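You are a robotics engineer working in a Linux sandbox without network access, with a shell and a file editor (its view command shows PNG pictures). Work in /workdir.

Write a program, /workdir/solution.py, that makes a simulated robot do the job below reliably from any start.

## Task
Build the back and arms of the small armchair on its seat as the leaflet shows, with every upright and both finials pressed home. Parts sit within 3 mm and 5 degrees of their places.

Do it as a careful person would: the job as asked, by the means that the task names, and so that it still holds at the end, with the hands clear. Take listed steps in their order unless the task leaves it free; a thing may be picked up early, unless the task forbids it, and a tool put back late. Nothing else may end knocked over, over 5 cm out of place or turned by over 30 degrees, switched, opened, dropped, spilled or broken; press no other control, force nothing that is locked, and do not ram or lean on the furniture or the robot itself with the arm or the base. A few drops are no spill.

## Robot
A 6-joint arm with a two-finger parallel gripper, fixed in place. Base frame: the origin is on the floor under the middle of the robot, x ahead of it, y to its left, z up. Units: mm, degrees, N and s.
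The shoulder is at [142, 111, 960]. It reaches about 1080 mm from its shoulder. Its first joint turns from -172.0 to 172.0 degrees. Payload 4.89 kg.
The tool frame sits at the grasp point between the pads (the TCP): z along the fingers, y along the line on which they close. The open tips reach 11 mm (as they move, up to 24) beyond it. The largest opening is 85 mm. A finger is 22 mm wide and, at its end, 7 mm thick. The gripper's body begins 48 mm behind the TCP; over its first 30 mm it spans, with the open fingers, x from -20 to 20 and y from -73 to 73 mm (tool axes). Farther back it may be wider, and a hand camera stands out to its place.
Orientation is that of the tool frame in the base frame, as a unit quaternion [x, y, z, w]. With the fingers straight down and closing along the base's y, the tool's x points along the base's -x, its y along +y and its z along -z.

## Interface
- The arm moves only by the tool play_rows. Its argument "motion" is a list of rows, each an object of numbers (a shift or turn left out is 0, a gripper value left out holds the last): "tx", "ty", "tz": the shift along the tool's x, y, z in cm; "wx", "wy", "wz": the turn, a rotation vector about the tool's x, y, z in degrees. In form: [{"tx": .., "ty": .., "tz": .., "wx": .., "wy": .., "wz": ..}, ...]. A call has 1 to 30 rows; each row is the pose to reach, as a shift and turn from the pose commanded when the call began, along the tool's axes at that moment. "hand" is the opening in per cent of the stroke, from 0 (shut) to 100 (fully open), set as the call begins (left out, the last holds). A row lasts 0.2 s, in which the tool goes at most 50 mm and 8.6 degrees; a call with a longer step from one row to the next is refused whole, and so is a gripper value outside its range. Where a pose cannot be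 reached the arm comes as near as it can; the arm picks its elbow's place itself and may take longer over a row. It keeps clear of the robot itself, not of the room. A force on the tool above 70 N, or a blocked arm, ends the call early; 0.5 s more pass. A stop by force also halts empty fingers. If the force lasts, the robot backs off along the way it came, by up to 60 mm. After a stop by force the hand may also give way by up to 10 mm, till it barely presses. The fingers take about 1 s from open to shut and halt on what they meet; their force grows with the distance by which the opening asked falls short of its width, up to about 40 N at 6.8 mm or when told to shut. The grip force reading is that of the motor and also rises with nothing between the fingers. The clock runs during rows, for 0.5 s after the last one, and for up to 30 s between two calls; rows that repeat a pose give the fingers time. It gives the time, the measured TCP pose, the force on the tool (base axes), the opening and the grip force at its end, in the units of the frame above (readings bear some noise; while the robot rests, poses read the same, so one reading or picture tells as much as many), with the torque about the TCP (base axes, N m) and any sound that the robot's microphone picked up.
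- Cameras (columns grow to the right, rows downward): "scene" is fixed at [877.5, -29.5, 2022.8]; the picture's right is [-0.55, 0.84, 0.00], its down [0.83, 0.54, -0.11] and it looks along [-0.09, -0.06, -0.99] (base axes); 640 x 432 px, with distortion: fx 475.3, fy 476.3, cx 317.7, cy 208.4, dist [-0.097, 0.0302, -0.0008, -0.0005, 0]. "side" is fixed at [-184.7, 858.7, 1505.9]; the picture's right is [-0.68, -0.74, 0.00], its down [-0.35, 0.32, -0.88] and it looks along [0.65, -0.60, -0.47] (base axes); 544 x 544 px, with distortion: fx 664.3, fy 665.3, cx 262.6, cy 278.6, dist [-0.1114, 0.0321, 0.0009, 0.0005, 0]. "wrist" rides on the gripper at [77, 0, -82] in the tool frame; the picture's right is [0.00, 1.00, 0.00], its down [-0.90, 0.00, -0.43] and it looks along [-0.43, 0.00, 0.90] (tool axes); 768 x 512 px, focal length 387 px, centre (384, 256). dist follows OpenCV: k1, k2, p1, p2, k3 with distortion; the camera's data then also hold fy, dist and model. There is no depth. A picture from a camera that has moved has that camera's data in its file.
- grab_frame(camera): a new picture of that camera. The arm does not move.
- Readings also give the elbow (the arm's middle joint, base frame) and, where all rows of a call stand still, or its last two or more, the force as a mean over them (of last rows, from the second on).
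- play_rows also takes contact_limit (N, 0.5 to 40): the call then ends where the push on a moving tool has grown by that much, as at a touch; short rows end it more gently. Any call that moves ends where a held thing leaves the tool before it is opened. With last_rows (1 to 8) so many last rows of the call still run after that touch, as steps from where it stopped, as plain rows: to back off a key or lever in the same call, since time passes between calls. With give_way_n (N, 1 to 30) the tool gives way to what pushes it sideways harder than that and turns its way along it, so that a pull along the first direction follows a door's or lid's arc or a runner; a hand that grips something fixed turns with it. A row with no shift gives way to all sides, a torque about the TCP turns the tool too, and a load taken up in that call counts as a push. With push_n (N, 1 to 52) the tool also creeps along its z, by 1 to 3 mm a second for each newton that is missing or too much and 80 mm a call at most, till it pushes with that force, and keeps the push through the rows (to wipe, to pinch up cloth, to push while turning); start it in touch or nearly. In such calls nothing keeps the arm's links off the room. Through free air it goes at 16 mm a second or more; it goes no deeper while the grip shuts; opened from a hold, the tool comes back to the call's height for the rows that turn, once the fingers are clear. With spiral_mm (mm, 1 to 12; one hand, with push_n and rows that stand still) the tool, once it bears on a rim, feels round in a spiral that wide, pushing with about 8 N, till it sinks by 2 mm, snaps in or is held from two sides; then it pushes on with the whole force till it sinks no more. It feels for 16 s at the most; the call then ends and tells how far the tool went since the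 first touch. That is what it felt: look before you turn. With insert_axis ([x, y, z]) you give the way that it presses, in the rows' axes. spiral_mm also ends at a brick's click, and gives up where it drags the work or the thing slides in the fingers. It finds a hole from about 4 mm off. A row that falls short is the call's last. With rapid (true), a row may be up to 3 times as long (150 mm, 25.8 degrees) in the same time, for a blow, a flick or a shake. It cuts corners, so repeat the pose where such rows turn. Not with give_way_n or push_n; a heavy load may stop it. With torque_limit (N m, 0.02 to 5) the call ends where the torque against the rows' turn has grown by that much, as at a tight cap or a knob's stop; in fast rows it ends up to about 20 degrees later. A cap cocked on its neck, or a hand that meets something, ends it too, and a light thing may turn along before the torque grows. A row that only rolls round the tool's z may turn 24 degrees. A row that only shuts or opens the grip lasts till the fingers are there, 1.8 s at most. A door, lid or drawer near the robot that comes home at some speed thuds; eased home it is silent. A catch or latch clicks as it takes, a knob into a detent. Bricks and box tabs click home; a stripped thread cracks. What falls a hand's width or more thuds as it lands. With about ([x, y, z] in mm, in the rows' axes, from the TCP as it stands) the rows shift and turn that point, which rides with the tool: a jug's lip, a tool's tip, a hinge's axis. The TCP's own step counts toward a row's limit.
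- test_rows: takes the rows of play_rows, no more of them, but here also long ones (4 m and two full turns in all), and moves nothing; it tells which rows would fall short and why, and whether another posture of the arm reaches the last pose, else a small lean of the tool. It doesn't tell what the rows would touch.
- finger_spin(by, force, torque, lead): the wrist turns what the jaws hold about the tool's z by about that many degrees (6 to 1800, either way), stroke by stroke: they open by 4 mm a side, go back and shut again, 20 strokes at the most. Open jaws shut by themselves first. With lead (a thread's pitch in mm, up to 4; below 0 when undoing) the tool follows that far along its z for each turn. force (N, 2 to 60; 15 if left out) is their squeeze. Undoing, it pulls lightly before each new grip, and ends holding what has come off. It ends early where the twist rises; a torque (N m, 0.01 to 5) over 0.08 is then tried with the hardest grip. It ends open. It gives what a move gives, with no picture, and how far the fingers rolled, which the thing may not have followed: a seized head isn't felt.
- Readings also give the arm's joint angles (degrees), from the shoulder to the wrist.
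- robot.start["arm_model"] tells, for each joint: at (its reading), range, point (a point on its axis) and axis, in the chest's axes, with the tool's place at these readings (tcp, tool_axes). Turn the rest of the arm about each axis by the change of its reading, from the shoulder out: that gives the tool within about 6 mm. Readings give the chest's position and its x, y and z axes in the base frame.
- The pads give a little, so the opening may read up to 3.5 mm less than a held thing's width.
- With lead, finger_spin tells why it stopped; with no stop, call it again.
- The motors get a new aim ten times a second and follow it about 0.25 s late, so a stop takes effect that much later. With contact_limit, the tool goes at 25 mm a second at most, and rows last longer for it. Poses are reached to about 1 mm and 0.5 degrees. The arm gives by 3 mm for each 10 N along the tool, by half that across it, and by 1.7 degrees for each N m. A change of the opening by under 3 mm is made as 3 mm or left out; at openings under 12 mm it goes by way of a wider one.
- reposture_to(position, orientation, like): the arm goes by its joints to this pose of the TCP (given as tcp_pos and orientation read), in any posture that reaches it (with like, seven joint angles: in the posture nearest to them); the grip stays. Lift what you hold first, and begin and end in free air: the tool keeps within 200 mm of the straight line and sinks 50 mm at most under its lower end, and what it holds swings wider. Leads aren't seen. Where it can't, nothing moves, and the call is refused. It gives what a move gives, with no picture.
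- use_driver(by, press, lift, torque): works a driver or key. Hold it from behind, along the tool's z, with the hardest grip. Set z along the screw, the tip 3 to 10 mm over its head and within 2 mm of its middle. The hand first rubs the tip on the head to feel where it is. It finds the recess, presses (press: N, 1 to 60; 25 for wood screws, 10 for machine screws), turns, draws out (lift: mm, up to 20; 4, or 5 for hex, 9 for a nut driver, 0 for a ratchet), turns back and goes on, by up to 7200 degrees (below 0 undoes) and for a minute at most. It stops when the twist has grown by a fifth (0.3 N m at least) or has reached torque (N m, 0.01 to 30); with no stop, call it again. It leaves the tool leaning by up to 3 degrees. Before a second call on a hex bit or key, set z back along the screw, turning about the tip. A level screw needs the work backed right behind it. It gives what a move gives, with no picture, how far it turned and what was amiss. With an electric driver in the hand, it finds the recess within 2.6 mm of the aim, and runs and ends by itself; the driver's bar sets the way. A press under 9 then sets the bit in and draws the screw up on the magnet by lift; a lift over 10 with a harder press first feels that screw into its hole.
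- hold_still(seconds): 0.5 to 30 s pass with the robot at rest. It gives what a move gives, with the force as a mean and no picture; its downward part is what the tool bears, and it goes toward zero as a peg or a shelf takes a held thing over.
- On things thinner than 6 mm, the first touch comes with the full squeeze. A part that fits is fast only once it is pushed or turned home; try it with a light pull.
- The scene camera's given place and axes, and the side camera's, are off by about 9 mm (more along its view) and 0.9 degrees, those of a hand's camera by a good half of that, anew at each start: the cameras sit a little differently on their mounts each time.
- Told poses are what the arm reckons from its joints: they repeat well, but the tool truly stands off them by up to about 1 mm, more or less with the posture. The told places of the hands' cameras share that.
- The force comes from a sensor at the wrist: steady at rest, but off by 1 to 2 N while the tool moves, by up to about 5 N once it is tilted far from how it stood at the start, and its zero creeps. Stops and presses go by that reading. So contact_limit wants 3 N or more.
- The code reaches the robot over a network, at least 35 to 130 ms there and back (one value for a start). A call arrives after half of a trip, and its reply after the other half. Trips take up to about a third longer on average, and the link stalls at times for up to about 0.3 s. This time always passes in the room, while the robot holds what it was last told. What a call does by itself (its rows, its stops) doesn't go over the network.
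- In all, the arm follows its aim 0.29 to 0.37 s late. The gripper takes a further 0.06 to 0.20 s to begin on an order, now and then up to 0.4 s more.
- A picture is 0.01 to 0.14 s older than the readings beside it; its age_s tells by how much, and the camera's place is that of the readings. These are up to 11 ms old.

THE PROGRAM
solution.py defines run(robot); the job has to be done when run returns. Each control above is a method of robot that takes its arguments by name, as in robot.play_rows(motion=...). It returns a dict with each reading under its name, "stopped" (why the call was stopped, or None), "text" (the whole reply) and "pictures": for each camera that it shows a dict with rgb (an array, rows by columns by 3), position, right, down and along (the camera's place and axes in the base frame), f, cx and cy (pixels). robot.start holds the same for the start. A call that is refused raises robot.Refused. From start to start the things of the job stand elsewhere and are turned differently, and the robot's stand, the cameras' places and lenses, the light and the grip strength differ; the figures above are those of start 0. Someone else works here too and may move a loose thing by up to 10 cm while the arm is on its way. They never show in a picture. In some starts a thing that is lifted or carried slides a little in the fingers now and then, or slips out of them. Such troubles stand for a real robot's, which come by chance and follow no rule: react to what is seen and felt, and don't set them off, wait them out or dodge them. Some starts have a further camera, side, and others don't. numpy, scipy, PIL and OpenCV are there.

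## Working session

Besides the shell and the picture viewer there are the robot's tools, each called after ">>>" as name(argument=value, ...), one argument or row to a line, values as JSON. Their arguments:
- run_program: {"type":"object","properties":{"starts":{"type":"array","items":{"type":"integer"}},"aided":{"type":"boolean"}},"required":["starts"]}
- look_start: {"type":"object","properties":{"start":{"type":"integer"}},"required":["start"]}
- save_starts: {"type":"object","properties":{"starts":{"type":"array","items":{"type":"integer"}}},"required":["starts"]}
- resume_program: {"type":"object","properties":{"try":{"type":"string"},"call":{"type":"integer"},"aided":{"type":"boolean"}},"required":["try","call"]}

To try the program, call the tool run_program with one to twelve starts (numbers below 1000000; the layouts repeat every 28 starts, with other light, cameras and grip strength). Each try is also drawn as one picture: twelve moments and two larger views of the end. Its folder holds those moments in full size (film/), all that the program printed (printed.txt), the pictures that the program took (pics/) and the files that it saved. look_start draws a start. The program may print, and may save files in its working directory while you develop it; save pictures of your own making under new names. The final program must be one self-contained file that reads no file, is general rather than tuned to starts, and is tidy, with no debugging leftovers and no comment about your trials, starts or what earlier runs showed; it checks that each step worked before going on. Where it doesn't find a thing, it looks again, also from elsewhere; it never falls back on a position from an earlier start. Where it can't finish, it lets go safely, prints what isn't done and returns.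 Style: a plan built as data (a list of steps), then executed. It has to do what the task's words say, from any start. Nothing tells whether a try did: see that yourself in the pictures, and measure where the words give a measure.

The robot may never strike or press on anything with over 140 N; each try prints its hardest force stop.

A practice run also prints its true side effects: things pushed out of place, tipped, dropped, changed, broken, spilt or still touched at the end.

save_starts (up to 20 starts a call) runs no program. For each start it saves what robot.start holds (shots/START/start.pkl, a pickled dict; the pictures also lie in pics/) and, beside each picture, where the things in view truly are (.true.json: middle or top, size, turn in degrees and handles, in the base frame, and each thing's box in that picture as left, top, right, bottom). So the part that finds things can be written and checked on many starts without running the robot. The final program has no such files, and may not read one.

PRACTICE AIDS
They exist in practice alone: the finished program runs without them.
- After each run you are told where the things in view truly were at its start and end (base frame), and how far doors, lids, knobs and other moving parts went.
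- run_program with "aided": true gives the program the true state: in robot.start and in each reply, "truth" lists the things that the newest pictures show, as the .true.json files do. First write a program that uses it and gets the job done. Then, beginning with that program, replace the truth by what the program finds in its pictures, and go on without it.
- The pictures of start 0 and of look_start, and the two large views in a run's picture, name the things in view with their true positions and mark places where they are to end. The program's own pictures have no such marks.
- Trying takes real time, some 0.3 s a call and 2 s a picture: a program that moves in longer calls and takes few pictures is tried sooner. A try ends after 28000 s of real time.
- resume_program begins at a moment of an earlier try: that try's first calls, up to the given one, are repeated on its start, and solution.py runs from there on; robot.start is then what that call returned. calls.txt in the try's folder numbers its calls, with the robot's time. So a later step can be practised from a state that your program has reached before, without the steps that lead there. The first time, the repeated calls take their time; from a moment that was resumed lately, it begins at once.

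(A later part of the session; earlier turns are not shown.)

```bash
cd /workdir; sed -n 360,700p dev/p4_job.py
```

```text
                hand.shift(way, 3)
                hand.shift(HOVER * UP, 8)
                part.pose = frame(*way) @ part.pose
                return
        raise Trouble(f"the {part.shape.name} is out of reach")

    def fetch(self, step):
        """Takes a part of the step's kind; returns its pose at home, spun to suit the hand."""
        home, lift, spins = self.chair.place @ step.place, step.depth + HOVER, isinstance(step.shape, Turning)
        stock = [part for parts in (self.loose, *(rack.load for rack in self.racks)) for part in parts
                 if part.shape is step.shape]
        part = min(stock, key=lambda part: (
            part.carrier is not None, norm(moved(part.place, part.shape.centre)[:2] - BASE_AXIS[:2])))
        for _ in range(5):
            self.locate(part.carrier or part)
            relief, options = self.relief(part), grips(part.shape, False, part.lying)
            if choice := choose_grip(relief, options, part.place, home, lift, spins):
                grip, source, home = choice
                self.take(part, grip, source)
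                return home
            if part.carrier:
                break
            if not self.move_aside(part, usable(relief, options, home, lift, spins), relief):
                self.drag(part)
        raise Trouble(f"there is no room to take the {step.shape.name}")

    def viewpoint(self, step, home):
        """A tool pose from which both the held part and its joint show; a post is held aside for that."""
        relief, points = self.relief(), self.hand_with_load()
        above = raised(home, step.depth + HOVER) @ inverse(self.held.pose)
        tools = [displaced(above, -14, left) for left in (18, -18) if step.shape is BACK_POST]
        return max((tool for tool in tools if relief.allows(tool, points, 6)), key=lambda tool: posture(tool)[0],
                   default=above)

    def see_in_hand(self, view):
        """Measures how the part sits in the fingers; returns whether it has slid down in them."""
        part, hinge = self.held, self.grip.hinge
        along, turn = {CHAIR_ARM: (2, 0.3), CREST_RAIL: (0.5, 0.7)}.get(part.shape, (0.5, 0.3))

        def fit(slide, pitch):
            guess = part.place @ hinge @ frame(z=-slide, lean=pitch) @ inverse(hinge)
            spread = [along, 0.5, 2.5 if slide else 0, 0.3, 1.5, turn]
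            pose, share = fit_contour(view, part.shape, guess, spread, 10, about=hinge)
            return share - (0.12 if slide else 0) - abs(pitch) / 100, slide, pose

        best = fit(0, 0)
        if best[0] < 0.85:
            slides = np.arange(0, part.shape.height - hinge[2, 3] + 14, 8)
            best = max((fit(*start) for start in product(slides, (0, -4, 4, -8, 8))), key=lambda fit: fit[0])
        score, slide, pose = best
        if score < 0.45:
            raise Trouble(f"the {part.shape.name} doesn't sit right in the fingers")
        part.pose = inverse(self.hand.place) @ pose
        return slide > 0

    def see_joint(self, view, step, home):
        """How far the hole or the post that the held part goes on stands from its place."""
        if step.is_upright:
            place = moved(home, (HOLE_DEPTH - CHAMFER) * UP)
            pixel = hole_centre(view, view.brightness(), place, step.shape.radius(5), 4)
            return np.zeros(3) if pixel is None else view.on_level(pixel, place[2]) - place
        place = moved(home, step.depth * UP)
        share, top = post_top(view, place, [np.zeros(3)])
        return (top - place) * (share > 0.7)

    def find_post(self, place):
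        """Where the top of a post is: it has some play in its hole."""
        best = (0, place)
        for turn, lean in ((0, 30), (35, 20), (-35, 40)):
            view = self.look_at(place[None], bearing(self.chair.place[:3, 3]) + turn, lean, 170)
            best = max(best, post_top(view, place, 2.2 * POKES), key=lambda fit: fit[0])
            if best[0] > 0.9:
                break
        if best[0] < 0.7:
            raise Trouble("a back post doesn't show in its place")
        return best[1]

    def note_touch(self, level):
        """Corrects the held part's height in the fingers, now that it is known to bear at this level."""
        part = self.held
        part.pose = inverse(self.hand.place) @ raised(part.place, level - part.place[2, 3])

    def touch_off(self, home):
        """Finds the height of the held upright's foot by a touch on the seat beside its hole."""
        beside = raised(home @ frame(-18), HOLE_DEPTH)
        self.bring(raised(beside, 15))
        if self.hand.shift(-30 * UP, 1.2, limit=4):
            raise Trouble(f"the {self.held.shape.name} doesn't touch the seat")
        self.note_touch(beside[2, 3])

    def feel_down(self, level, depth):
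        """Lowers the held part until it bears; returns how far above the level it then is."""
        hand = self.hand
        for goal, pace in ((level + depth - 7, 1.2), (level - 6, 1.5)):
            way = goal - self.held.place[2, 3]
            if way < 0 and not hand.shift(way * UP, pace, limit=5):
                break
        if hand.gap < 3:
            raise Trouble(f"the {self.held.shape.name} has slipped out")
        return self.held.place[2, 3] - level

    def enter(self, step, home):
        """Feels the held part into its joint, as far as it goes without force; returns the force in free air."""
        hand, level = self.hand, home[2, 3]
        self.travel(self.viewpoint(step, home))
        for attempt in range(4):
            if attempt:
                hand.shift((level + step.depth + HOVER - self.held.place[2, 3]) * UP, 3)
                hand.settle(self.viewpoint(step, home))
            view = self.look(None if step.shape is FINIAL else FINGER_ROW)
            if self.see_in_hand(view):
                if step.shape is FINIAL:
                    raise Trouble("the finial has slid in the fingers")
                self.touch_off(home)
                continue
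            aim = frame(*self.see_joint(view, step, home)) @ home
            self.bring(raised(aim, step.depth + 8))
            free_force, hand.heard = hand.force, ""
            for poke in POKES:
                if poke.any():
                    hand.shift(4 * UP, 2)
                    hand.shift((moved(aim, poke) - self.held.place[:3, 3]) * [1, 1, 0], 2)
                left = self.feel_down(level, step.depth)
                if left < step.slack:
                    return free_force
                if left > step.depth + 1.5:
                    self.note_touch(level + step.depth)
                if left > step.depth + 1.5 or left > step.depth - 9 and not attempt:
                    break
        raise Trouble(f"the {step.shape.name} doesn't go into its place")

    def level_out(self, step):
        """Turns the held board level about its highest hole, lest it wedge; returns that hole's height."""
        self.see_in_hand(self.look())
        x, y, _, yaw, *_ = coordinates(self.held.place)
        height = moved(self.held.place, step.holes)[:, 2].max()
        self.bring(frame(x, y, height + 1, yaw))
        return height

    def slip_over(self, step, home, tops):
        """Slips the held board's holes over the posts' tops, one after the other; returns the height it is then at."""
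        span = tops[-1] - tops[0]
        slant = frame(yaw=np.degrees(np.arctan2(-span[0], span[1])), roll=2.5) if span.any() else frame(
            yaw=coordinates(home)[3])
        self.travel(self.viewpoint(step, home))
        if self.see_in_hand(self.look()):
            raise Trouble(f"the {step.shape.name} has slid in the fingers")
        for poke in POKES:
            for top, hole in zip(tops, step.holes):
                self.bring(frame(*top + poke + 5 * UP) @ slant @ frame(*-hole))
                if not self.hand.shift(-(15 if top is tops[-1] else 10) * UP, 1.2, limit=5):
                    break
            height = self.level_out(step)
            if height < top[2] - 5:
                return height
        raise Trouble(f"the {step.shape.name} doesn't go over the posts")

    def lower(self, step, home, height):
        """Lowers the held board along the posts and feels it onto the other uprights."""
        for poke in POKES:
            self.bring(frame(*poke[:2], height - home[2, 3]) @ home)
            if self.feel_down(home[2, 3], step.depth) < step.slack:
                return
            height = self.level_out(step) + 4
        raise Trouble(f"the {step.shape.name} doesn't go onto the uprights")

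    def tamp(self, part):
        """Presses a part home from above with the shut fingers."""
        hand, top = self.hand, moved(part.place, part.shape.height * UP)
        tools = [backed(tool_pose(top, bearing(top), lean), tip_reach(0)) @ frame(y=3.5) for lean in (0, 10, 20, 30)]
        tool = next((tool for tool in tools if reachable(raised(tool, LIFT))), tools[-1])
        hand.set_gap(0)
        self.travel(raised(tool, LIFT))
        free_force, hand.heard = hand.force, ""
        if hand.shift(-(LIFT + 7) * UP, 1.5, limit=5):
            self.lose(part)
            raise Trouble(f"the {part.shape.name} has fallen from its place")
        was_home = hand.place[2, 3] < tool[2, 3] + 1
        snapped = hand.press(free_force, 40)
        hand.shift(LIFT * UP, 8)
        if not (snapped or was_home):
            raise Trouble(f"the {part.shape.name} can't be pressed home")

    def fitted(self, step):
        return next((part for part in self.chair.load if part.pose is step.place), None)

    # ------------------------------------------------------------ the steps

    def lay_ready(self, _):
        """Moves the boards that the uprights would put out of reach."""
        uprights = [Thing(step.shape, self.chair.place @ step.place) for step in PLAN if step.is_upright]
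        stock = [part for rack in self.racks for part in rack.load]
        for thing in (*self.racks, *self.loose):
            self.locate(thing)
        for board in list(self.loose):
            step = next(step for step in PLAN if step.shape is board.shape)
            later = self.relief(board, *stock, planned=uprights)
            proper = usable(later, grips(board.shape), self.chair.place @ step.place, step.depth + HOVER)
            if not usable(later, proper, board.pose):
                self.move_aside(board, proper, later)

    def press_in(self, step):
        """Takes an upright or a finial and presses it home."""
        snapped = False
        if not self.fitted(step):
            snapped = self.hand.press(self.enter(step, self.fetch(step)), 30)
            self.let_go(step.place, self.chair)
        if not snapped:
            self.tamp(self.fitted(step))

    def thread(self, step):
        """Threads a board over the posts and lowers it onto the uprights."""
        home = self.chair.place @ step.place
        if self.fitted(step):
            view = self.look_at(moved(home, step.shape.points), bearing(home[:3, 3]), 25, 260)
        else:
            tops = [self.find_post(place) for place in moved(raised(home, step.depth), step.holes)]
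            self.fetch(step)
            self.lower(step, home, self.slip_over(step, home, tops))
            self.let_go(step.place, self.chair)
            view = self.look()
        if fit_contour(view, step.shape, home, [2, 2, 0, 0, 0, 0.5], 8)[1] < 0.5:
            raise Trouble(f"the {step.shape.name} doesn't show in its place")

    # ------------------------------------------------------------ when a step fails

    def set_back(self):
        """Puts the held part down on the table, where it can be taken anew."""
        hand, part, relief = self.hand, self.held, self.relief()
        lying = isinstance(part.shape, Turning) and (part.shape is not FINIAL or part.lying)
        rest = part.shape.flat if lying else part.rest
        start = hand.place
        if not hand.shift(max(40 - relief.room(moved(part.place, part.shape.points), 3), 1) * UP, 3, limit=5):
            hand.glide(start)
            self.let_go(part.place)
            raise DeadEnd(f"the {part.shape.name} is stuck")
        for spot in self.free_spots(part, rest):
            tool = raised(spot @ self.grip.pose, 20)
            if relief.leeway([tool, raised(tool, LIFT), backed(tool, APPROACH)], hand_points(self.grip.opening)) > 9:
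                return self.put_down(spot)
        raise Trouble(f"there is no room to put the {part.shape.name} down")

    def free_hand(self):
        """Leaves the hand empty and clear of everything."""
        hand = self.hand
        if hand.load:
            hand.set_gap(0)
            if hand.gap > 3:
                with suppress(Trouble):
                    self.see_in_hand(self.look())
                return self.set_back()
            self.lose(self.held)
        if not self.relief().allows(hand.place, self.hand_with_load(), 3):
            hand.set_gap(hand.gap + 10)
            hand.glide(backed(hand.place, APPROACH), 20)

    def carry_out(self, step):
        for attempt in range(6):
            try:
                if attempt:
                    self.free_hand()
                    if step.action is not Workshop.survey:
                        self.take_stock([*self.racks, *self.loose])
                return step.action(self, step)
            except Trouble as trouble:
                reason = trouble
        raise DeadEnd(reason)

    def withdraw(self):
        try:
            self.free_hand()
            self.travel(min(PARKING, key=lambda pose: norm(pose - self.hand.place)))
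        except (Trouble, DeadEnd) as trouble:
            print(f"The arm isn't drawn back, as {trouble}.")


# ---------------------------------------------------------------- the plan

@dataclass(frozen=True, eq=False)
class Step:
    """One step of the job.

    place: the part's pose on the seat; depth: the length of its way in; slack: how much of that may be left
    when it first bears; holes: where the posts pass through it.
    """
    name: str
    action: object
    shape: object = None
    place: np.ndarray = None
    depth: float = 0.0
    slack: float = 0.0
    holes: np.ndarray = None

    @property
    def is_upright(self):
        return self.depth == HOLE_DEPTH


def upright(shape, x, y):
    return Step(f"press in {shape.name}", Workshop.press_in, shape, frame(x, y, FOOT), HOLE_DEPTH, 12.7)


def board(shape, y, level, posts):
    holes = np.array([(0.0, post - y, 0) for post in posts])
    return Step(f"put on {shape.name}", Workshop.thread, shape, frame(0, y, level), POST_TOP - level, 5, holes)


def finial(y):
    return Step("press on finial", Workshop.press_in, FINIAL, frame(0, y, FINIAL_LEVEL), POST_TOP - FINIAL_LEVEL, 7)


PLAN = [
    Step("find the parts", Workshop.survey),
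    Step("lay the boards ready", Workshop.lay_ready),
    *(upright(LONG_SPINDLE, bow(y), y) for y in sorted(SPINDLE_ROW, key=abs)),
    *(upright(BACK_POST, 0, y) for y in SIDES),
    *(upright(SHORT_SPINDLE, -83, y) for y in SIDES),
    *(upright(ARM_STUMP, -166, y) for y in SIDES),
    *(board(CHAIR_ARM, y, ARM_LEVEL, [y]) for y in SIDES),
    board(CREST_RAIL, 0, RAIL_LEVEL, SIDES),
    *(finial(y) for y in SIDES),
]


def run(robot):
    shop, steps = Workshop(robot), list(PLAN)
    try:
        while steps:
            shop.carry_out(steps[0])
            steps.pop(0)
    except DeadEnd as reason:
        print(f"Stopped, as {reason}. Not done: {', '.join(step.name for step in steps)}.")
    shop.withdraw()
```

```bash
cd /workdir; cat dev/p2_vision.py
```

```text
# ---------------------------------------------------------------- seeing

TABLE_AREA = (480, -900, 1220, 760)
TABLE_TINT = (-0.16, -0.07)
FINGER_ROW = 288


class View:
    """A picture with its camera; rows from `last_row` on are hidden by the fingers."""

    def __init__(self, picture, last_row=None):
        self.told = np.eye(4)
        axes = np.array([picture["right"], picture["down"], picture["along"]], float).T
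        self.told[:3, :3] = Rotation.from_matrix(axes).as_matrix()
        self.told[:3, 3] = picture["position"]
        self.pose = self.told
        self.focus = np.array([picture["f"], picture.get("fy", picture["f"])])
        self.centre = np.array([picture["cx"], picture["cy"]])
        self.distortion = picture.get("dist", np.zeros(5))
        self.rgb = np.asarray(picture["rgb"], np.float32)
        self.size = np.array([self.rgb.shape[1], last_row or self.rgb.shape[0]])

    @property
    def eye(self):
        return self.pose[:3, 3]

    def project(self, points):
        local = (np.asarray(points) - self.eye) @ self.pose[:3, :3]
        x, y = np.moveaxis(local[..., :2] / np.maximum(local[..., 2:], 1), -1, 0)
        k1, k2, p1, p2, k3 = self.distortion
        r2 = np.minimum(x * x + y * y, 2)
        gain = 1 + r2 * (k1 + r2 * (k2 + r2 * k3))
        bent = np.stack([x * gain + 2 * p1 * x * y + p2 * (r2 + 2 * x * x),
                         y * gain + 2 * p2 * x * y + p1 * (r2 + 2 * y * y)], axis=-1)
        return bent * self.focus + self.centre

    def on_level(self, pixel, z):
        sight = self.pose[:3, :3] @ np.r_[(pixel - self.centre) / self.focus, 1]
        return self.eye + sight * (z - self.eye[2]) / sight[2]

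    def shows(self, pixels, border=2):
        return np.all((pixels > border) & (pixels < self.size - border), axis=-1)

    @staticmethod
    def sample(image, pixels):
        return map_coordinates(image, [pixels[..., 1], pixels[..., 0]], order=1, mode="nearest")

    def tints(self):
        """Red over green and red over blue, counted from the table's own colour."""
        red, green, blue = np.moveaxis(cv2.GaussianBlur(self.rgb, (0, 0), 0.6) + 6, -1, 0)
        tints = np.stack([(red - green) / (red + green), (red - blue) / (red + blue)], axis=-1)
        table = tints[tints[..., 0] < -0.09]
        return np.moveaxis(tints - (np.median(table, axis=0) if len(table) > 5000 else TABLE_TINT), -1, 0)

    def woodness(self):
        """1 on wood, -1 on anything else."""
        over_green, over_blue = self.tints()
        return np.clip(np.minimum((over_green - 0.14) / 0.04, (over_blue - 0.15) / 0.05), -1, 1)

    def greenness(self):
        """1 on the bare table, 0 on anything else."""
        over_green, over_blue = self.tints()
        return 1.0 * ((over_green < 0.055) & (np.abs(over_blue) < 0.1))

    def brightness(self):
        return cv2.GaussianBlur(self.rgb[..., 1:].mean(axis=2), (0, 0), 0.5)


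class Chart:
    """A grid over a level plane."""

    def __init__(self, area, cell, z=0.0):
        self.corner, self.cell, self.z = np.array(area[:2], float), cell, z
        x, y = np.meshgrid(np.arange(area[0], area[2], cell), np.arange(area[1], area[3], cell))
        self.points = np.stack([x, y, np.full(x.shape, float(z))], axis=-1)
        self.shape = x.shape

    @classmethod
    def around(cls, point, span, cell, z=0.0):
        half = cell * np.ceil(span / cell)
        return cls((*(point[:2] - half), *(point[:2] + half + cell / 2)), cell, z)

    def shift(self, pose):
        self.points, self.corner = moved(pose, self.points), self.corner + pose[:2, 3]

    def cells(self, points):
        """The rows and columns under the points."""
        cells = np.round((points[:, 1::-1] - self.corner[::-1]) / self.cell).astype(int)
        return tuple(np.clip(cells, 0, np.array(self.shape) - 1).T)

    def lay_out(self, view, image):
        """The image as it falls on the plane, and 0 where the view doesn't reach."""
        pixels = view.project(self.points)
        return (view.sample(image, pixels) * view.shows(pixels, 0)).astype(np.float32)

    def paint(self, image, points, value):
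        hull = cv2.convexHull(np.round((points[:, :2] - self.corner) / self.cell * 16).astype(np.int32))
        cv2.fillConvexPoly(image, hull, float(value), shift=4)

    def shadow(self, pieces, pose, eye):
        """The cells that the pieces hide from the eye."""
        mask = np.zeros(self.shape, np.float32)
        for piece in pieces:
            sight = moved(pose, piece) - eye
            self.paint(mask, eye + sight * np.clip((self.z - eye[2]) / np.minimum(sight[:, 2:], -1), 0, 8), 1)
        return mask

    def grown(self, image, margin):
        size = 2 * int(round(margin / self.cell)) + 1
        return cv2.dilate(image, cv2.getStructuringElement(cv2.MORPH_ELLIPSE, (size, size)))

    def best_match(self, image, stencils, allowed=1):
        """The (score, x, y, yaw) at which one of the stencils, keyed by yaw, fits best."""
        best = (-np.inf, 0, 0, 0)
        for yaw, stencil in stencils:
            scores = cv2.filter2D(image, -1, stencil, borderType=cv2.BORDER_CONSTANT) * allowed
            cell = np.unravel_index(np.argmax(scores), scores.shape)
            best = max(best, (float(scores[cell]), *self.points[cell][:2], float(yaw)))
        return best


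def match_shape(chart, wood, pieces, yaws, eye, anchor=None, within=np.inf):
    """Finds pieces on a chart of woodness, as they would look at the anchor or right under the eye.

    Returns the share of them that fits, and their pose.
    """
    anchor = eye if anchor is None else anchor
    base = frame(*anchor[:2], chart.z)
    reach = max(norm(piece[:, :2], axis=1).max() for piece in pieces)
    height = max(piece[:, 2].max() for piece in pieces)
    slant = (norm(anchor[:2] - eye[:2]) + reach) * height / max(eye[2] - chart.z - height, 100)
    patch = Chart.around(anchor, reach + slant + 25, chart.cell, chart.z)

    def inside(yaw):
        return patch.shadow(pieces, base @ frame(yaw=yaw), eye)

    def stencil(yaw):
        mask = inside(yaw)
        return mask - 0.5 * (patch.grown(mask, 16) - patch.grown(mask, 4))

    allowed = norm(chart.points[..., :2] - anchor[:2], axis=-1) < within
    score, x, y, yaw = chart.best_match(wood, ((yaw, stencil(yaw)) for yaw in yaws), allowed)
    return score / np.abs(stencil(yaw)).sum(), frame(x, y, chart.z, yaw)


def match_holes(view, near, z):
    """The seat's pose to a few mm, by the pattern of its dark holes."""
    chart = Chart.around(near, 330, 2.0, z + SEAT.height)
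    light = chart.lay_out(view, view.brightness())
    ground = cv2.medianBlur(np.clip(light, 0, 255).astype(np.uint8), 15).astype(np.float32)
    on_wood = cv2.medianBlur((chart.lay_out(view, view.woodness()) > 0).astype(np.uint8), 15)
    dark = cv2.GaussianBlur(np.clip(1 - light / (ground + 1), 0, 0.6) * on_wood, (0, 0), 1.2)
    patch = Chart.around(np.zeros(2), 215, chart.cell)

    def stencil(yaw):
        mask = np.zeros(patch.shape, np.float32)
        for x, y, _ in moved(frame(yaw=yaw), SEAT_HOLES):
            patch.paint(mask, arc(x, y, 2), 1)
        return mask / mask.sum()

    score, x, y, yaw = chart.best_match(dark, ((yaw, stencil(yaw)) for yaw in range(-180, 180, 2)))
    return frame(x, y, z, yaw) if score > 0.25 else None


def hole_centre(view, light, guess, radius, reach):
    """The pixel at the middle of a seat hole's mouth, or None where it doesn't show clearly near the guess."""
    patch = Chart.around(guess, reach + radius, 0.5, guess[2])
    if not view.shows(view.project(guess), 6):
        return None
    values = view.sample(light, view.project(patch.points))
    ground = np.percentile(values, 65)
    if values.min() > 0.6 * ground:
        return None
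    blurred = cv2.GaussianBlur(np.minimum(values, 0.8 * ground), (0, 0), 5)
    blurred[norm(patch.points - guess, axis=-1) > reach] = ground
    centre = patch.points[np.unravel_index(blurred.argmin(), blurred.shape)].copy()
    spokes = at_height(arc(0, 0, 1, count=48), 0)
    radii = np.arange(radius + 4, radius - 3, -0.1)
    for _ in range(4):
        pixels = view.project(centre + spokes[:, None] * radii[:, None])
        values = view.sample(light, pixels)
        fall = -gaussian_filter1d(values, 2.5, axis=1, order=1)
        past_rim = np.cumsum(values < 0.66 * np.median(values[:, :8], axis=1).clip(0.8 * ground)[:, None], axis=1) > 0
        steepest = np.argmax(past_rim[:, :-1] & (np.diff(fall, axis=1) <= 0), axis=1)
        rim = (centre + spokes * radii[steepest, None])[(steepest > 3) & view.shows(pixels[:, 20], 0), :2]
        if len(rim) < 28:
            return None
        circle = least_squares(lambda c: np.r_[norm(rim - c[:2], axis=1) - c[2], c[2] - radius], [*centre[:2], radius],
                               loss="soft_l1", f_scale=0.15)
        centre[:2] = circle.x[:2]
    clear = np.median(np.abs(circle.fun)) < 0.3 and abs(circle.x[2] - radius) < 0.7
    return view.project(centre) if clear else None


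def calibrate(views, seat):
    """Fits the wrist camera's true mounting and the seat's pose to the holes in all views."""
    holes = at_height(SEAT_HOLES[:, :2], SEAT.height - CHAMFER)
    sightings = []
    for view in views:
        light = view.brightness()
        for hole, radius in zip(holes, SEAT_HOLES[:, 2]):
            pixel = hole_centre(view, light, moved(seat, hole), radius, 9)
            if pixel is not None:
                sightings.append((view, hole, pixel))
    if len(sightings) < 4 * len(views):
        raise Trouble("the seat's holes don't show clearly")

    def misfit(x):
        pose = seat @ frame(*x[6:])
        for view in views:
            view.pose = view.told @ nudge(x[:6])
        errors = [view.project(moved(pose, hole)) - pixel for view, hole, pixel in sightings]
        return np.r_[np.ravel(errors), x[:3] / 10, x[3:6], (pose[2, 3] - TABLE_HEIGHT) / 2]

    fit = least_squares(misfit, np.zeros(10), loss="soft_l1", f_scale=0.5)
    return nudge(fit.x[:6]), seat @ frame(*fit.x[6:]), np.median(np.abs(misfit(fit.x)))


def find_edges(view, pixels, normals, span, on_green):
    """How far along each normal the clearest edge lies, and whether there is one."""
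    steps = np.arange(-span - 2, span + 2.01, 0.25)
    lines = pixels[:, None] + normals[:, None] * steps[:, None]
    colours = np.stack([view.sample(view.rgb[..., c], lines) for c in range(3)], axis=-1)
    slopes = 4 * gaussian_filter1d(colours, 3, axis=1, order=1)
    strength = slopes[..., 1] - slopes[..., 0] if on_green else norm(slopes, axis=-1) / 2
    peaks = (strength >= np.roll(strength, 1, axis=1)) & (strength > np.roll(strength, -1, axis=1))
    peaks &= np.abs(steps) <= span
    best = np.argmax(peaks * np.sqrt(np.maximum(strength, 0)) * np.exp(-0.5 * (steps / span) ** 2), axis=1)
    rows = np.arange(len(best))
    before, peak, after = (strength[rows, np.clip(best + k, 0, len(steps) - 1)] for k in (-1, 0, 1))
    offsets = steps[best] + 0.125 * (after - before) / np.maximum(2 * peak - before - after, 1e-6)
    return offsets, peaks[rows, best] & (peak > 1.5)


def fit_contour(view, shape, pose, spread, span, on_green=False, about=np.eye(4), above=-np.inf):
    """Refines a pose by the shape's contour; returns it and the share of the contour that fits.

    spread: the expected error of each shift and turn of the frame `about`; span: the search in pixels;
    above: the height in the shape's frame below which it is hidden.
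    """
    x = np.zeros(7)  # the last unknown is how far blur pushes all edges outward

    def posed(x):
        return pose @ about @ nudge(x[:6] * spread) @ inverse(about)

    for search in (span, span, max(span / 2, 2), max(span / 4, 2), 2):
        eye = moved(inverse(posed(x)), view.eye)
        points, outward = shape.silhouette(eye)
        pixels, along, away = (view.project(moved(posed(x), points + 0.1 * step))
                               for step in (0, unit(np.cross(outward, points - eye)), outward))
        normals = unit(along - pixels)[:, ::-1] * [1, -1]
        normals *= np.sign(np.sum(normals * (away - pixels), axis=1))[:, None]
        offsets, clear = find_edges(view, pixels, normals, search, on_green)
        shown = view.shows(pixels, 4) & (points[:, 2] > above)
        points, normals, edges = (a[shown & clear] for a in (points, normals, pixels + normals * offsets[:, None]))

        def misfit(x):
            return np.sum((view.project(moved(posed(x), points)) - edges) * normals, axis=1) + 0.5 * x[6]

        for _ in range(5):
            errors = misfit(x)
            slopes = np.stack([(misfit(x + 1e-3 * axis) - errors) / 1e-3 for axis in np.eye(7)], axis=1)
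            weighted = slopes.T / (1 + (errors / (search / 4)) ** 2) / search
            x = x - np.linalg.solve(weighted @ slopes + np.eye(7), weighted @ errors + x)
    return posed(x), np.sum(np.abs(misfit(x)) < 1.2) / max(shown.sum(), 20)


def post_top(view, place, guesses):
    """The share of a post's top that fits, sought at some offsets from its place, and that top's middle."""
    foot = place - BACK_POST.height * UP
    fits = [fit_contour(view, BACK_POST, frame(*foot + guess), [2, 2, 0, 0, 0, 0], 10, above=BACK_POST.height - 12)
            for guess in guesses]
    pose, share = max(fits, key=lambda fit: fit[1])
    return share, moved(pose, BACK_POST.height * UP)


def table_top(view):
    """A chart of the table's area, and the cells of it that the table covers."""
    chart = Chart(TABLE_AREA, 4.0, TABLE_HEIGHT)
    green = (chart.lay_out(view, view.greenness()) > 0.5).astype(np.uint8)
    _, labels, stats, _ = cv2.connectedComponentsWithStats(cv2.morphologyEx(green, cv2.MORPH_OPEN, np.ones((7, 7))))
    areas = stats[:, cv2.CC_STAT_AREA]
    if len(areas) < 2:
        raise Trouble("the table isn't to be seen")
    top = np.zeros(chart.shape, np.float32)
    chart.paint(top, chart.points[(labels > 0) & (areas[labels] > areas[1:].max() / 5)], 1)
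    return chart, top


class Survey:
    """Where a picture shows wood on the table."""

    def __init__(self, view, chart, top):
        self.view, self.chart = view, chart
        wood = chart.lay_out(view, view.woodness())
        self.wood = np.where(chart.grown(top, 30) > 0, wood, -1)
        self.paper = top * np.where((chart.lay_out(view, view.greenness()) > 0.5) | (wood > 0), -1, 1).astype(np.float32)

    def discount(self, thing):
        """Leaves a known thing out of later searches."""
        known = self.chart.grown(self.chart.shadow(thing.pieces(), thing.place, self.view.eye), 6) > 0
        self.wood[known] = np.minimum(self.wood[known], 0)

    def find(self, thing):
        """The pose of the best match and the share of it that fits."""
        image = self.paper if thing.shape is LEAFLET else self.wood
        own, laden = ([moved(thing.rest, piece) for piece in pieces] for pieces in (thing.shape.pieces, thing.pieces()))
        _, pose = match_shape(self.chart, image, own, range(0, 360, 6), self.view.eye)
        yaws = coordinates(pose)[3] + np.add.outer([0, 180], np.arange(-12, 13, 2)).ravel()
        share, pose = match_shape(self.chart, image, laden, yaws, self.view.eye, pose[:3, 3], 200)
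        return pose @ thing.rest, share
```

```bash
cd /workdir; cat dev/tail.py dev/build.sh dev/ed.py dev/resume.sh dev/log.sh dev/steps.py dev/mock.py; cat /tmp/d5.py /tmp/d6.py; cat dev/x_drag.py; ls runs | tail -30
```

```text
# ================================================================ development only
import pickle as _pk, time as _tm, traceback as _tb, inspect as _ins
np.set_printoptions(suppress=True, linewidth=220, precision=1)
_LOG, _S = [], {"truth": None, "n": 0, "calls": 0, "pics": 0, "time": 0}


def _say(*a):
    print(f"[{_S['calls']}]", *a)


def _callers():
    import sys
    f, out = sys._getframe(2), []
    while f and len(out) < 9:
        if not f.f_code.co_name.startswith("<"):
            out.append(f.f_code.co_name)
        f = f.f_back
    return out


class _Spy:
    def __init__(self, robot):
        self.r, self.start = robot, robot.start
        self.Refused = robot.Refused

    def __getattr__(self, name):
        def call(**k):
            out = getattr(self.r, name)(**k)
            _S["calls"] += 1
            _S["time"] = out.get("time", _S["time"])
            if out.get("truth") is not None:
                _S["truth"] = out["truth"]
            if name == "play_rows":
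                opts = {a: round(b, 1) if isinstance(b, float) else b for a, b in k.items() if a not in ("motion", "insert_axis")}
                who = _callers()
                held = _S["shop"].hand.load if "shop" in _S else []
                slid, _S["gap"] = held and abs(out["finger_gap"] - _S.get("gap", 0)) > 0.45, out["finger_gap"]
                if slid or set(who) & {"shift", "set_gap"} or out["stopped"] or out.get("heard") or "reach" in out["text"]:
                    _say("  ", "<".join(who[1:4]), opts or "", np.array(out["tcp_pos"]), "F", np.array(out.get("mean force", out["contact_force"])), "M%.2f" % norm(out["moment"][:2]), "gap", out["finger_gap"], out["finger_force"],
                         (out["stopped"] or "").replace("the force on the tool changed by as much as was asked; the commanded pose now lies on the row's line, as far along as the tool got", "touch"), out.get("heard", ""), out["text"][:250] if "reach" in out["text"] or "spiral" in who else "")
            return out
        return call


def _things():
    t = _S["truth"]
    return t["things"] if isinstance(t, dict) else t or []


def _true(name, near):
    t = [x for x in _things() if name in x["name"]]
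    if not t:
        return ""
    x = min(t, key=lambda x: norm(np.array(x["centre"]) - near))
    return f"true-fit {np.array(x['centre']) - near} yaw {x.get('yaw')} tilt {x.get('tilt')}"


_fit = fit_contour
_pending = []


def _mid(shape):
    return np.r_[(shape.points.max(0) + shape.points.min(0))[:2] / 2, shape.height / 2]


def _record(who, view, shape, pose, out, share):
    _say(f"fit#{len(_LOG)}", who, shape.name, "moved", difference(pose, out), f"share {share:.2f} yaw {coordinates(out)[3]:.1f}", _true(shape.name, moved(out, _mid(shape))))
    _LOG.append(dict(who=who, shape=shape.name, pose=pose, out=out, share=share, told=view.told, cam=view.pose, f=view.focus, c=view.centre, size=view.size, truth=_S["truth"],
                     tool=_S["shop"].hand.place, jpg=cv2.imencode(".jpg", view.rgb.astype(np.uint8)[..., ::-1], [1, 95])[1]))


def fit_contour(view, shape, pose, *a, **k):
    out, share = _fit(view, shape, pose, *a, **k)
    who = _callers()[0]
    if who in ("locate", "see_in_hand", "fit", "post_top"):
        _pending.append((view, shape, out, share))
    else:
        _record(who, view, shape, pose, out, share)
    return out, share


def _wrap(cls, name, thing_of):
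    inner = getattr(cls, name)

    def outer(self, *a, **k):
        thing = thing_of(self, *a)
        before = thing.place
        _pending.clear()
        try:
            return inner(self, *a, **k)
        finally:
            own = [p for p in _pending if p[1] is thing.shape]
            if own:
                own = [p for p in own if p[0] is own[-1][0]]
                view, shape, out, share = min(own, key=lambda p: (round(norm(p[2] - thing.place), 1) > 0, -p[3]))
                _record(name + " " + " ".join(f"{p[3]:.2f}" for p in own[:2]), view, shape, before, out, share)
    setattr(cls, name, outer)


_wrap(Bench, "locate", lambda s, t, *a: t)
_wrap(Workshop, "see_in_hand", lambda s, *a: s.held)
_joint = Workshop.see_joint


def _joint2(self, *a):
    out = _joint(self, *a)
    _say("joint", out[:2])
    return out


Workshop.see_joint = _joint2
_feel = Workshop.feel_down


def _feel2(self, *a):
    out = _feel(self, *a)
    _say(f"left {out:.1f}")
    return out


Workshop.feel_down = _feel2
_ptop = post_top


def post_top(view, place, guesses):
    _pending.clear()
    out = _ptop(view, place, guesses)
    _, shape, pose, share = max(_pending, key=lambda p: p[3])
    _record("post_top", view, shape, frame(*place - BACK_POST.height * UP), pose, share)
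    return out


_lev = Workshop.level_out


def _lev2(self, step):
    out = _lev(self, step)
    _say(f"level {out - (self.chair.place @ step.place)[2, 3] - step.depth:.1f}")
    return out


Workshop.level_out = _lev2
_cal = calibrate


def calibrate(views, seat):
    m, s, e = _cal(views, seat)
    _say("calibrated", difference(np.eye(4), m).round(2).tolist(), coordinates(s).round(2).tolist(), round(e, 2))
    return m, s, e


_find = Survey.find


def _find2(self, thing, *a, **k):
    pose, share = _find(self, thing, *a, **k)
    _say("find", thing.shape.name, coordinates(pose), f"{share:.2f}", _true(thing.shape.name, moved(pose, _mid(thing.shape))))
    return pose, share


Survey.find = _find2
_init = Workshop.__init__


def _init2(self, robot):
    _init(self, robot)
    _S["shop"] = self


Workshop.__init__ = _init2
_tinit = Trouble.__init__


def _tinit2(self, *a):
    _tinit(self, *a)
    _say("TROUBLE", *a, "in", "<".join(_callers()[:4]))


Trouble.__init__ = _tinit2
_run = run
_SHAPES = {s.name: s for s in (LONG_SPINDLE, BACK_POST, SHORT_SPINDLE, ARM_STUMP, FINIAL, CHAIR_ARM, CREST_RAIL, TALL_RACK, SHORT_RACK, SEAT, LEAFLET)}
_STATES = {}


def _dump(t):
    return (t.shape.name, t.pose.tolist(), [_dump(x) for x in t.load])


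def _undump(d, carrier=None):
    t = Thing(_SHAPES[d[0]], np.eye(4))
    t.put(np.array(d[1]), carrier)
    for x in d[2]:
        _undump(x, t)
    return t


def _state(s):
    chart, top = s.table_top
    return dict(call=_S["calls"], mount=s.mount.tolist(), table=float(s.table), err=s.scene_error.tolist(), chair=_dump(s.chair), racks=[_dump(r) for r in s.racks],
                leaflet=_dump(s.leaflet), loose=[_dump(b) for b in s.loose], hull=cv2.convexHull(chart.points[top > 0][:, :2].astype(np.float32))[:, 0].tolist())


def _restore(s, d):
    _S["calls"] = d["call"]
    s.mount, s.table, s.scene_error = np.array(d["mount"]), d["table"], np.array(d["err"])
    s.chair, s.leaflet = _undump(d["chair"]), _undump(d["leaflet"])
    s.racks, s.loose = [_undump(x) for x in d["racks"]], [_undump(x) for x in d["loose"]]
    chart = Chart(TABLE_AREA, 4.0, TABLE_HEIGHT)
    s.table_top = chart, np.zeros(chart.shape, np.float32)
    chart.paint(s.table_top[1], np.array(d["hull"]), 1)


_carry = Workshop.carry_out
_FROM, _UNTIL, _STATE = 0, 99, None


def _carry2(self, step):
    k = PLAN.index(step)
    if k < _FROM or k > _UNTIL:
        return
    if k == _FROM and _STATE:
        _restore(self, _STATE)
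    if k:
        _STATES[k] = _state(self)
    _say(f"=== step {k} {step.name} t={_S['time']:.0f}")
    return _carry(self, step)


Workshop.carry_out = _carry2


def run(robot):
    t = _tm.time()
    try:
        _run(_Spy(robot))
    except Exception:
        print(_tb.format_exc())
    _pk.dump(_LOG, open("log.pkl", "wb"))
    _pk.dump(_STATES, open("states.pkl", "wb"))
    print(("." + " " * 700 + "\n") * 3, end="")
    print("calls", _S["calls"], "real", round(_tm.time() - t), "cpu", round(_tm.process_time()))
#!/bin/bash
cd /workdir
python - "$@" <<'P'
import sys
parts=[open(f'dev/{n}.py').read().strip('\n') for n in ('p1_geometry','p2_vision','p3_motion','p4_job')]
text='\n\n\n'.join(parts)+'\n'
for extra in sys.argv[1:]:
    text+=open(f'dev/{extra}.py').read()
open('solution.py','w').write(text)
compile(text,'solution.py','exec')
P
def edit(p, pairs):
    s=open(p).read()
    for a,b in pairs:
        if isinstance(a,tuple):
            i=s.index(a[0]); j=s.index(a[1],i) if a[1] else len(s); s=s[:i]+b+s[j:]
        else:
            assert s.count(a)==1,(p,a,s.count(a)); s=s.replace(a,b)
    open(p,'w').write(s)
#!/bin/bash
# resume.sh RUN STEP [UNTIL] [extras]
cd /workdir
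python - $1 $2 ${3:-99} <<'Q'
import sys,glob,pickle
f=glob.glob(f'runs/{sys.argv[1]}/states.pkl')[0]; k=int(sys.argv[2]); d=pickle.load(open(f,'rb'))[k]
open('dev/res.py','w').write(f'\n_FROM, _UNTIL, _STATE = {k}, {sys.argv[3]}, {d!r}\n'); print(f, 'call', d['call'])
Q
shift; shift; shift
dev/build.sh tail res "$@"
#!/bin/bash
# log.sh RUN FROMCALL TOCALL
awk -v a=$2 -v b=$3 'match($0,/^\[[0-9]+\]/){n=substr($0,2,RLENGTH-2)+0; if(n>=a&&n<=b) print}' /workdir/runs/$1/printed.txt | sed -E "s/contact_limit/lim/; s/stopped in row/row/; s/see_in_hand [0-9. ]*/inhand /; s/  +/ /g; s/\[ /[/g; s/ \]/]/g; s/<(press_in|thread|carry_out)//; s/[{}']//g" | cut -c1-${4:-170}
"""steps.py GLOB : one line per step"""
import sys,glob,re
for d in sorted(glob.glob(f'runs/{sys.argv[1]}'),key=lambda d:(d[:8],int(d.split('start')[1]))):
    out=[]; snap=0
    for l in open(d+'/printed.txt'):
        if m:=re.search(r'=== step (\d+)',l): out.append(f'|{m[1]}:')
        elif m:=re.search(r'\] left (\S+)',l): out.append(f'{float(m[1]):.0f}')
        elif m:=re.search(r'\] level (\S+)',l): out.append(f'L{float(m[1]):.0f}')
        elif m:=re.search(r'post_top back post moved \[ *(\S+) +(\S+).*share (\S+)',l): out.append(f'({m[1]},{m[2]}'+('' if float(m[3])>0.85 else ' s'+m[3])+')')
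        elif 'TROUBLE' in l: out.append('<'+l.split()[0]+' '+l.split('TROUBLE the')[-1].split(' in ')[0].strip()[:50]+'>')
        elif 'shift<touch_off' in l: out.append('TO')
        elif 'set_gap<tamp' in l: out.append('T')
        elif 'shift<put_down' in l: out.append('PUT')
        elif 'set_gap<drag' in l: out.append('DRAG')
        elif re.search(r'\]\s+glide.* gap',l): out.append('!'+l.split()[0]+'gap'+l.split('gap ')[1].split()[0])
        elif l.startswith(('Stopped','Traceback','The arm')): out.append(l[:60])
        if re.search(r'gap .* snap',l): out.append('*')
    s=' '.join(out).replace(': ',':').replace(' *','*').replace(' |','|')
    print(d[5:],re.sub(r'\|(\d+):[3-5]\*(?=\||$)','.',s))
"""planning only, on the saved starts with true places"""
import pickle,json,time,sys,os
for n in ('p1_geometry','p2_vision','p3_motion','p4_job'): exec(open(f'dev/{n}.py').read())
np.set_printoptions(suppress=True,linewidth=200,precision=0)
def world(i):
    d=pickle.load(open(f'shots/{i}/start.pkl','rb'))
    T=[]
    for cam in ('scene','side','wrist'):
        f=f'shots/{i}/pics/000_{cam}.true.json'
        if os.path.exists(f):
            for x in json.load(open(f))['things']:
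                if not any(y['centre']==x['centre'] for y in T): T.append(x)
    class R: start=d; Refused=KeyError
    s=Workshop(R); v=View(d['pictures']['scene']); s.table_top=table_top(v); sv=Survey(v,*s.table_top)
    by=lambda n:[x for x in T if x['name']==n]
    s.chair.pose,share=sv.find(s.chair); s.leaflet.pose,_=sv.find(s.leaflet)
    if share<0.55 or len(by('back post'))<2 or len(by('arm stump'))<2 or len(by('chair arm'))<2 or not by('curved crest rail'): return None
    for rack,n,off in ((s.racks[0],'back post',84),(s.racks[1],'arm stump',56)):
        c=np.mean([x['centre'] for x in by(n)],0); rack.pose=frame(c[0],c[1],740,by(n)[0]['yaw']+90)@frame(-off)
    sv.discount(s.chair); sv.discount(s.racks[0]); p,sh=sv.find(s.racks[1])
    if sh>0.8:
        s.scene_error=frame(*(s.racks[1].pose-p)[:2,3]); s.chair.pose=s.scene_error@s.chair.pose; s.leaflet.pose=s.scene_error@s.leaflet.pose; s.table_top[0].shift(s.scene_error)
    s.loose=[Thing(CHAIR_ARM,frame(*x['centre'][:2],740,x['yaw']+90)@frame(89.3)) for x in by('chair arm')]
    x=by('curved crest rail')[0]; s.loose.append(Thing(CREST_RAIL,frame(*x['centre'][:2],740,x['yaw']+90)@frame(-8)))
    return s
OUT=[]
def setpose(h,p,gap=None):
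    h.reading=dict(tcp_pos=p[:3,3],orientation=Rotation.from_matrix(p[:3,:3]).as_quat(),finger_gap=h.gap if gap is None else gap,contact_force=[0,0,0])
    return True
Hand.glide=lambda h,g,step=0,**k:setpose(h,g)
def _shift(h,way,step,limit=None):
    setpose(h,frame(*way)@h.place); return not(limit and way[2]<0)
Hand.shift=_shift
Hand.press=lambda *a:True
Hand.set_gap=lambda h,g:setpose(h,h.place,g or h.width)
Bench.look=lambda *a:None
Hand.relax=lambda *a:None
def _locate(s,t):
    c=moved(t.pose,t.shape.centre); s.look_at(moved(t.pose,np.vstack(t.shape.pieces)),bearing(c),25,330)
Bench.locate=_locate
fit_contour=lambda v,sh,p,*a,**k:(p,1)
_take=Workshop.take
def take(s,part,g,pose):
    s.hand.width=g.width; co=coordinates(g.pose@FINGERS_DOWN); sh=part.shape
    r=roomiest(s.relief(part),pose,g.entry,g.opening,LIFT,False)[1]
    OUT.append(str(r)+(f'({co[0] if sh is CHAIR_ARM else co[1]:.0f},{co[3]:.0f},{co[4]:.0f},{g.roll})' if isinstance(sh,Board) else f'({co[4]:.0f})' if sh is FINIAL else ''))
    _take(s,part,g,pose)
Workshop.take=take
def enter(s,step,home):
    OUT[-1]+='/'+str(roomiest(s.relief(),home,s.grip.pose,s.grip.opening,20,False)[1])
    if step.place[2,3]==FOOT and not s.relief().leeway([raised(home@frame(-18),HOLE_DEPTH)@s.grip.pose],hand_points(round(s.grip.width))): OUT[-1]+='T!'
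    vp=s.viewpoint(step,home); s.travel(vp)
    if step.shape is BACK_POST and norm((s.held.place-home)[:2,3])<1: OUT[-1]+='V!'
    s.bring(home)
Workshop.enter=enter
post_top=lambda v,place,g:place
Workshop.slip_over=lambda s,step,home,tops:enter(s,step,home)
Workshop.lower=lambda *a:None
_drag=Workshop.drag
def drag(s,b):
    p=b.pose; _drag(s,b); OUT.append(f'DRAG{norm(b.pose-p):.0f}')
Workshop.drag=drag
_put=Workshop.put_down
def put(s,spot): OUT[-1]+=f'->{moved(spot,s.held.shape.centre)[:2]}'; _put(s,spot)
Workshop.put_down=put
if __name__=='__main__':
  for i in map(int,sys.argv[1:]):
    s=world(i)
    if s is None: print(i,'hidden'); continue
    t=time.time(); setpose(s.hand,PARKING[0]); OUT.clear(); worst=0
    for step in PLAN[1:]:
        t1=time.time()
        try: step.action(s,step)
        except Trouble as e:
            import traceback; print(i,[f.name for f in traceback.extract_tb(e.__traceback__)],e,OUT,s.hand.place[:3,3])
            OUT.append(f'<{step.name}: {e}>')
            if s.hand.load: s.held.put(step.place if step.shape else NOWHERE,s.chair)
            setpose(s.hand,PARKING[0])
        worst=max(worst,time.time()-t1)
    print(i,s.chair.pose[:2,3],*OUT,f't={time.time()-t:.0f}/{worst:.0f}',flush=True)
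import sys,pickle,time
sys.argv=['x']; __name__='x'; exec(open('dev/mock.py').read())
src=open('dev/tail.py').read(); exec(src[src.index('_SHAPES ='):src.index('_carry = ')]); _S={}
class R: start=dict(finger_gap=50); Refused=KeyError
def state(run,k):
    s=Workshop(R); _restore(s,pickle.load(open(f'runs/{run}/states.pkl','rb'))[k]); setpose(s.hand,PARKING[0]); return s
exec(open('/tmp/d5.py').read())
s=state('019_start0',15); step=PLAN[15]; part=s.loose[0]; home=s.chair.place@step.place; relief=s.relief(part)
proper=usable(relief,grips(part.shape),home,step.depth+HOVER)
print([tuple(coordinates(g.pose@FINGERS_DOWN)[[1,3,4]].round()) for g in proper], coordinates(part.pose), s.chair.pose[:2,3])
print(len(usable(relief,grips(part.shape,True),part.pose)))
t=time.time(); n=0
for spot in s.free_spots(part,part.rest):
    n+=1; farther = frame(*20 * unit((spot[:3, 3] - BASE_AXIS) * [1, 1, 0])) @ spot
    if usable(relief, usable(relief, proper, farther), spot): print(coordinates(spot)[[0,1,3]],end=' ')
print(n,time.time()-t)
def _run(robot):
    s = Workshop(robot); s.prepare(); h = s.hand
    b = max((b for b in s.boards if b.shape is CHAIR_ARM), key=lambda b: norm(moved(b.pose, b.shape.centre)[:2] - BASE_AXIS[:2]))
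    s.locate(b)
    c = moved(b.pose, b.shape.centre); yaw = bearing(c); d = frame(yaw=yaw)[:3, 0]
    h.set_gap(50)
    g = tip_grip(np.r_[c[:2] - 8 * d[:2], s.table + 18], yaw, 45, 50, 0).pose @ frame()
    g = frame(*(7.8 * d)) @ g
    print("slack", posture(g)[:4], s.relief(b).leeway([g], hand_points(50)))
    s.travel(raised(g, 20))
    f0 = h.force
    h.shift(-30 * UP, 1.5, limit=4)
    h.shift(-3 * UP, 1)
    for k in range(4):
        h.shift(-12 * d, 3)
    s.look()
    h.shift(40 * UP, 10)
    s.locate(b)
014_start7
014_start8
014_start9
015_start3
016_start3
017_start0
017_start12
017_start13
017_start14
017_start16
017_start17
017_start18
017_start19
017_start4
017_start6
017_start7
017_start8
018_start19
019_start0
019_start1
019_start11
019_start19
019_start2
019_start20
019_start21
019_start23
019_start24
019_start25
019_start26
019_start27
```

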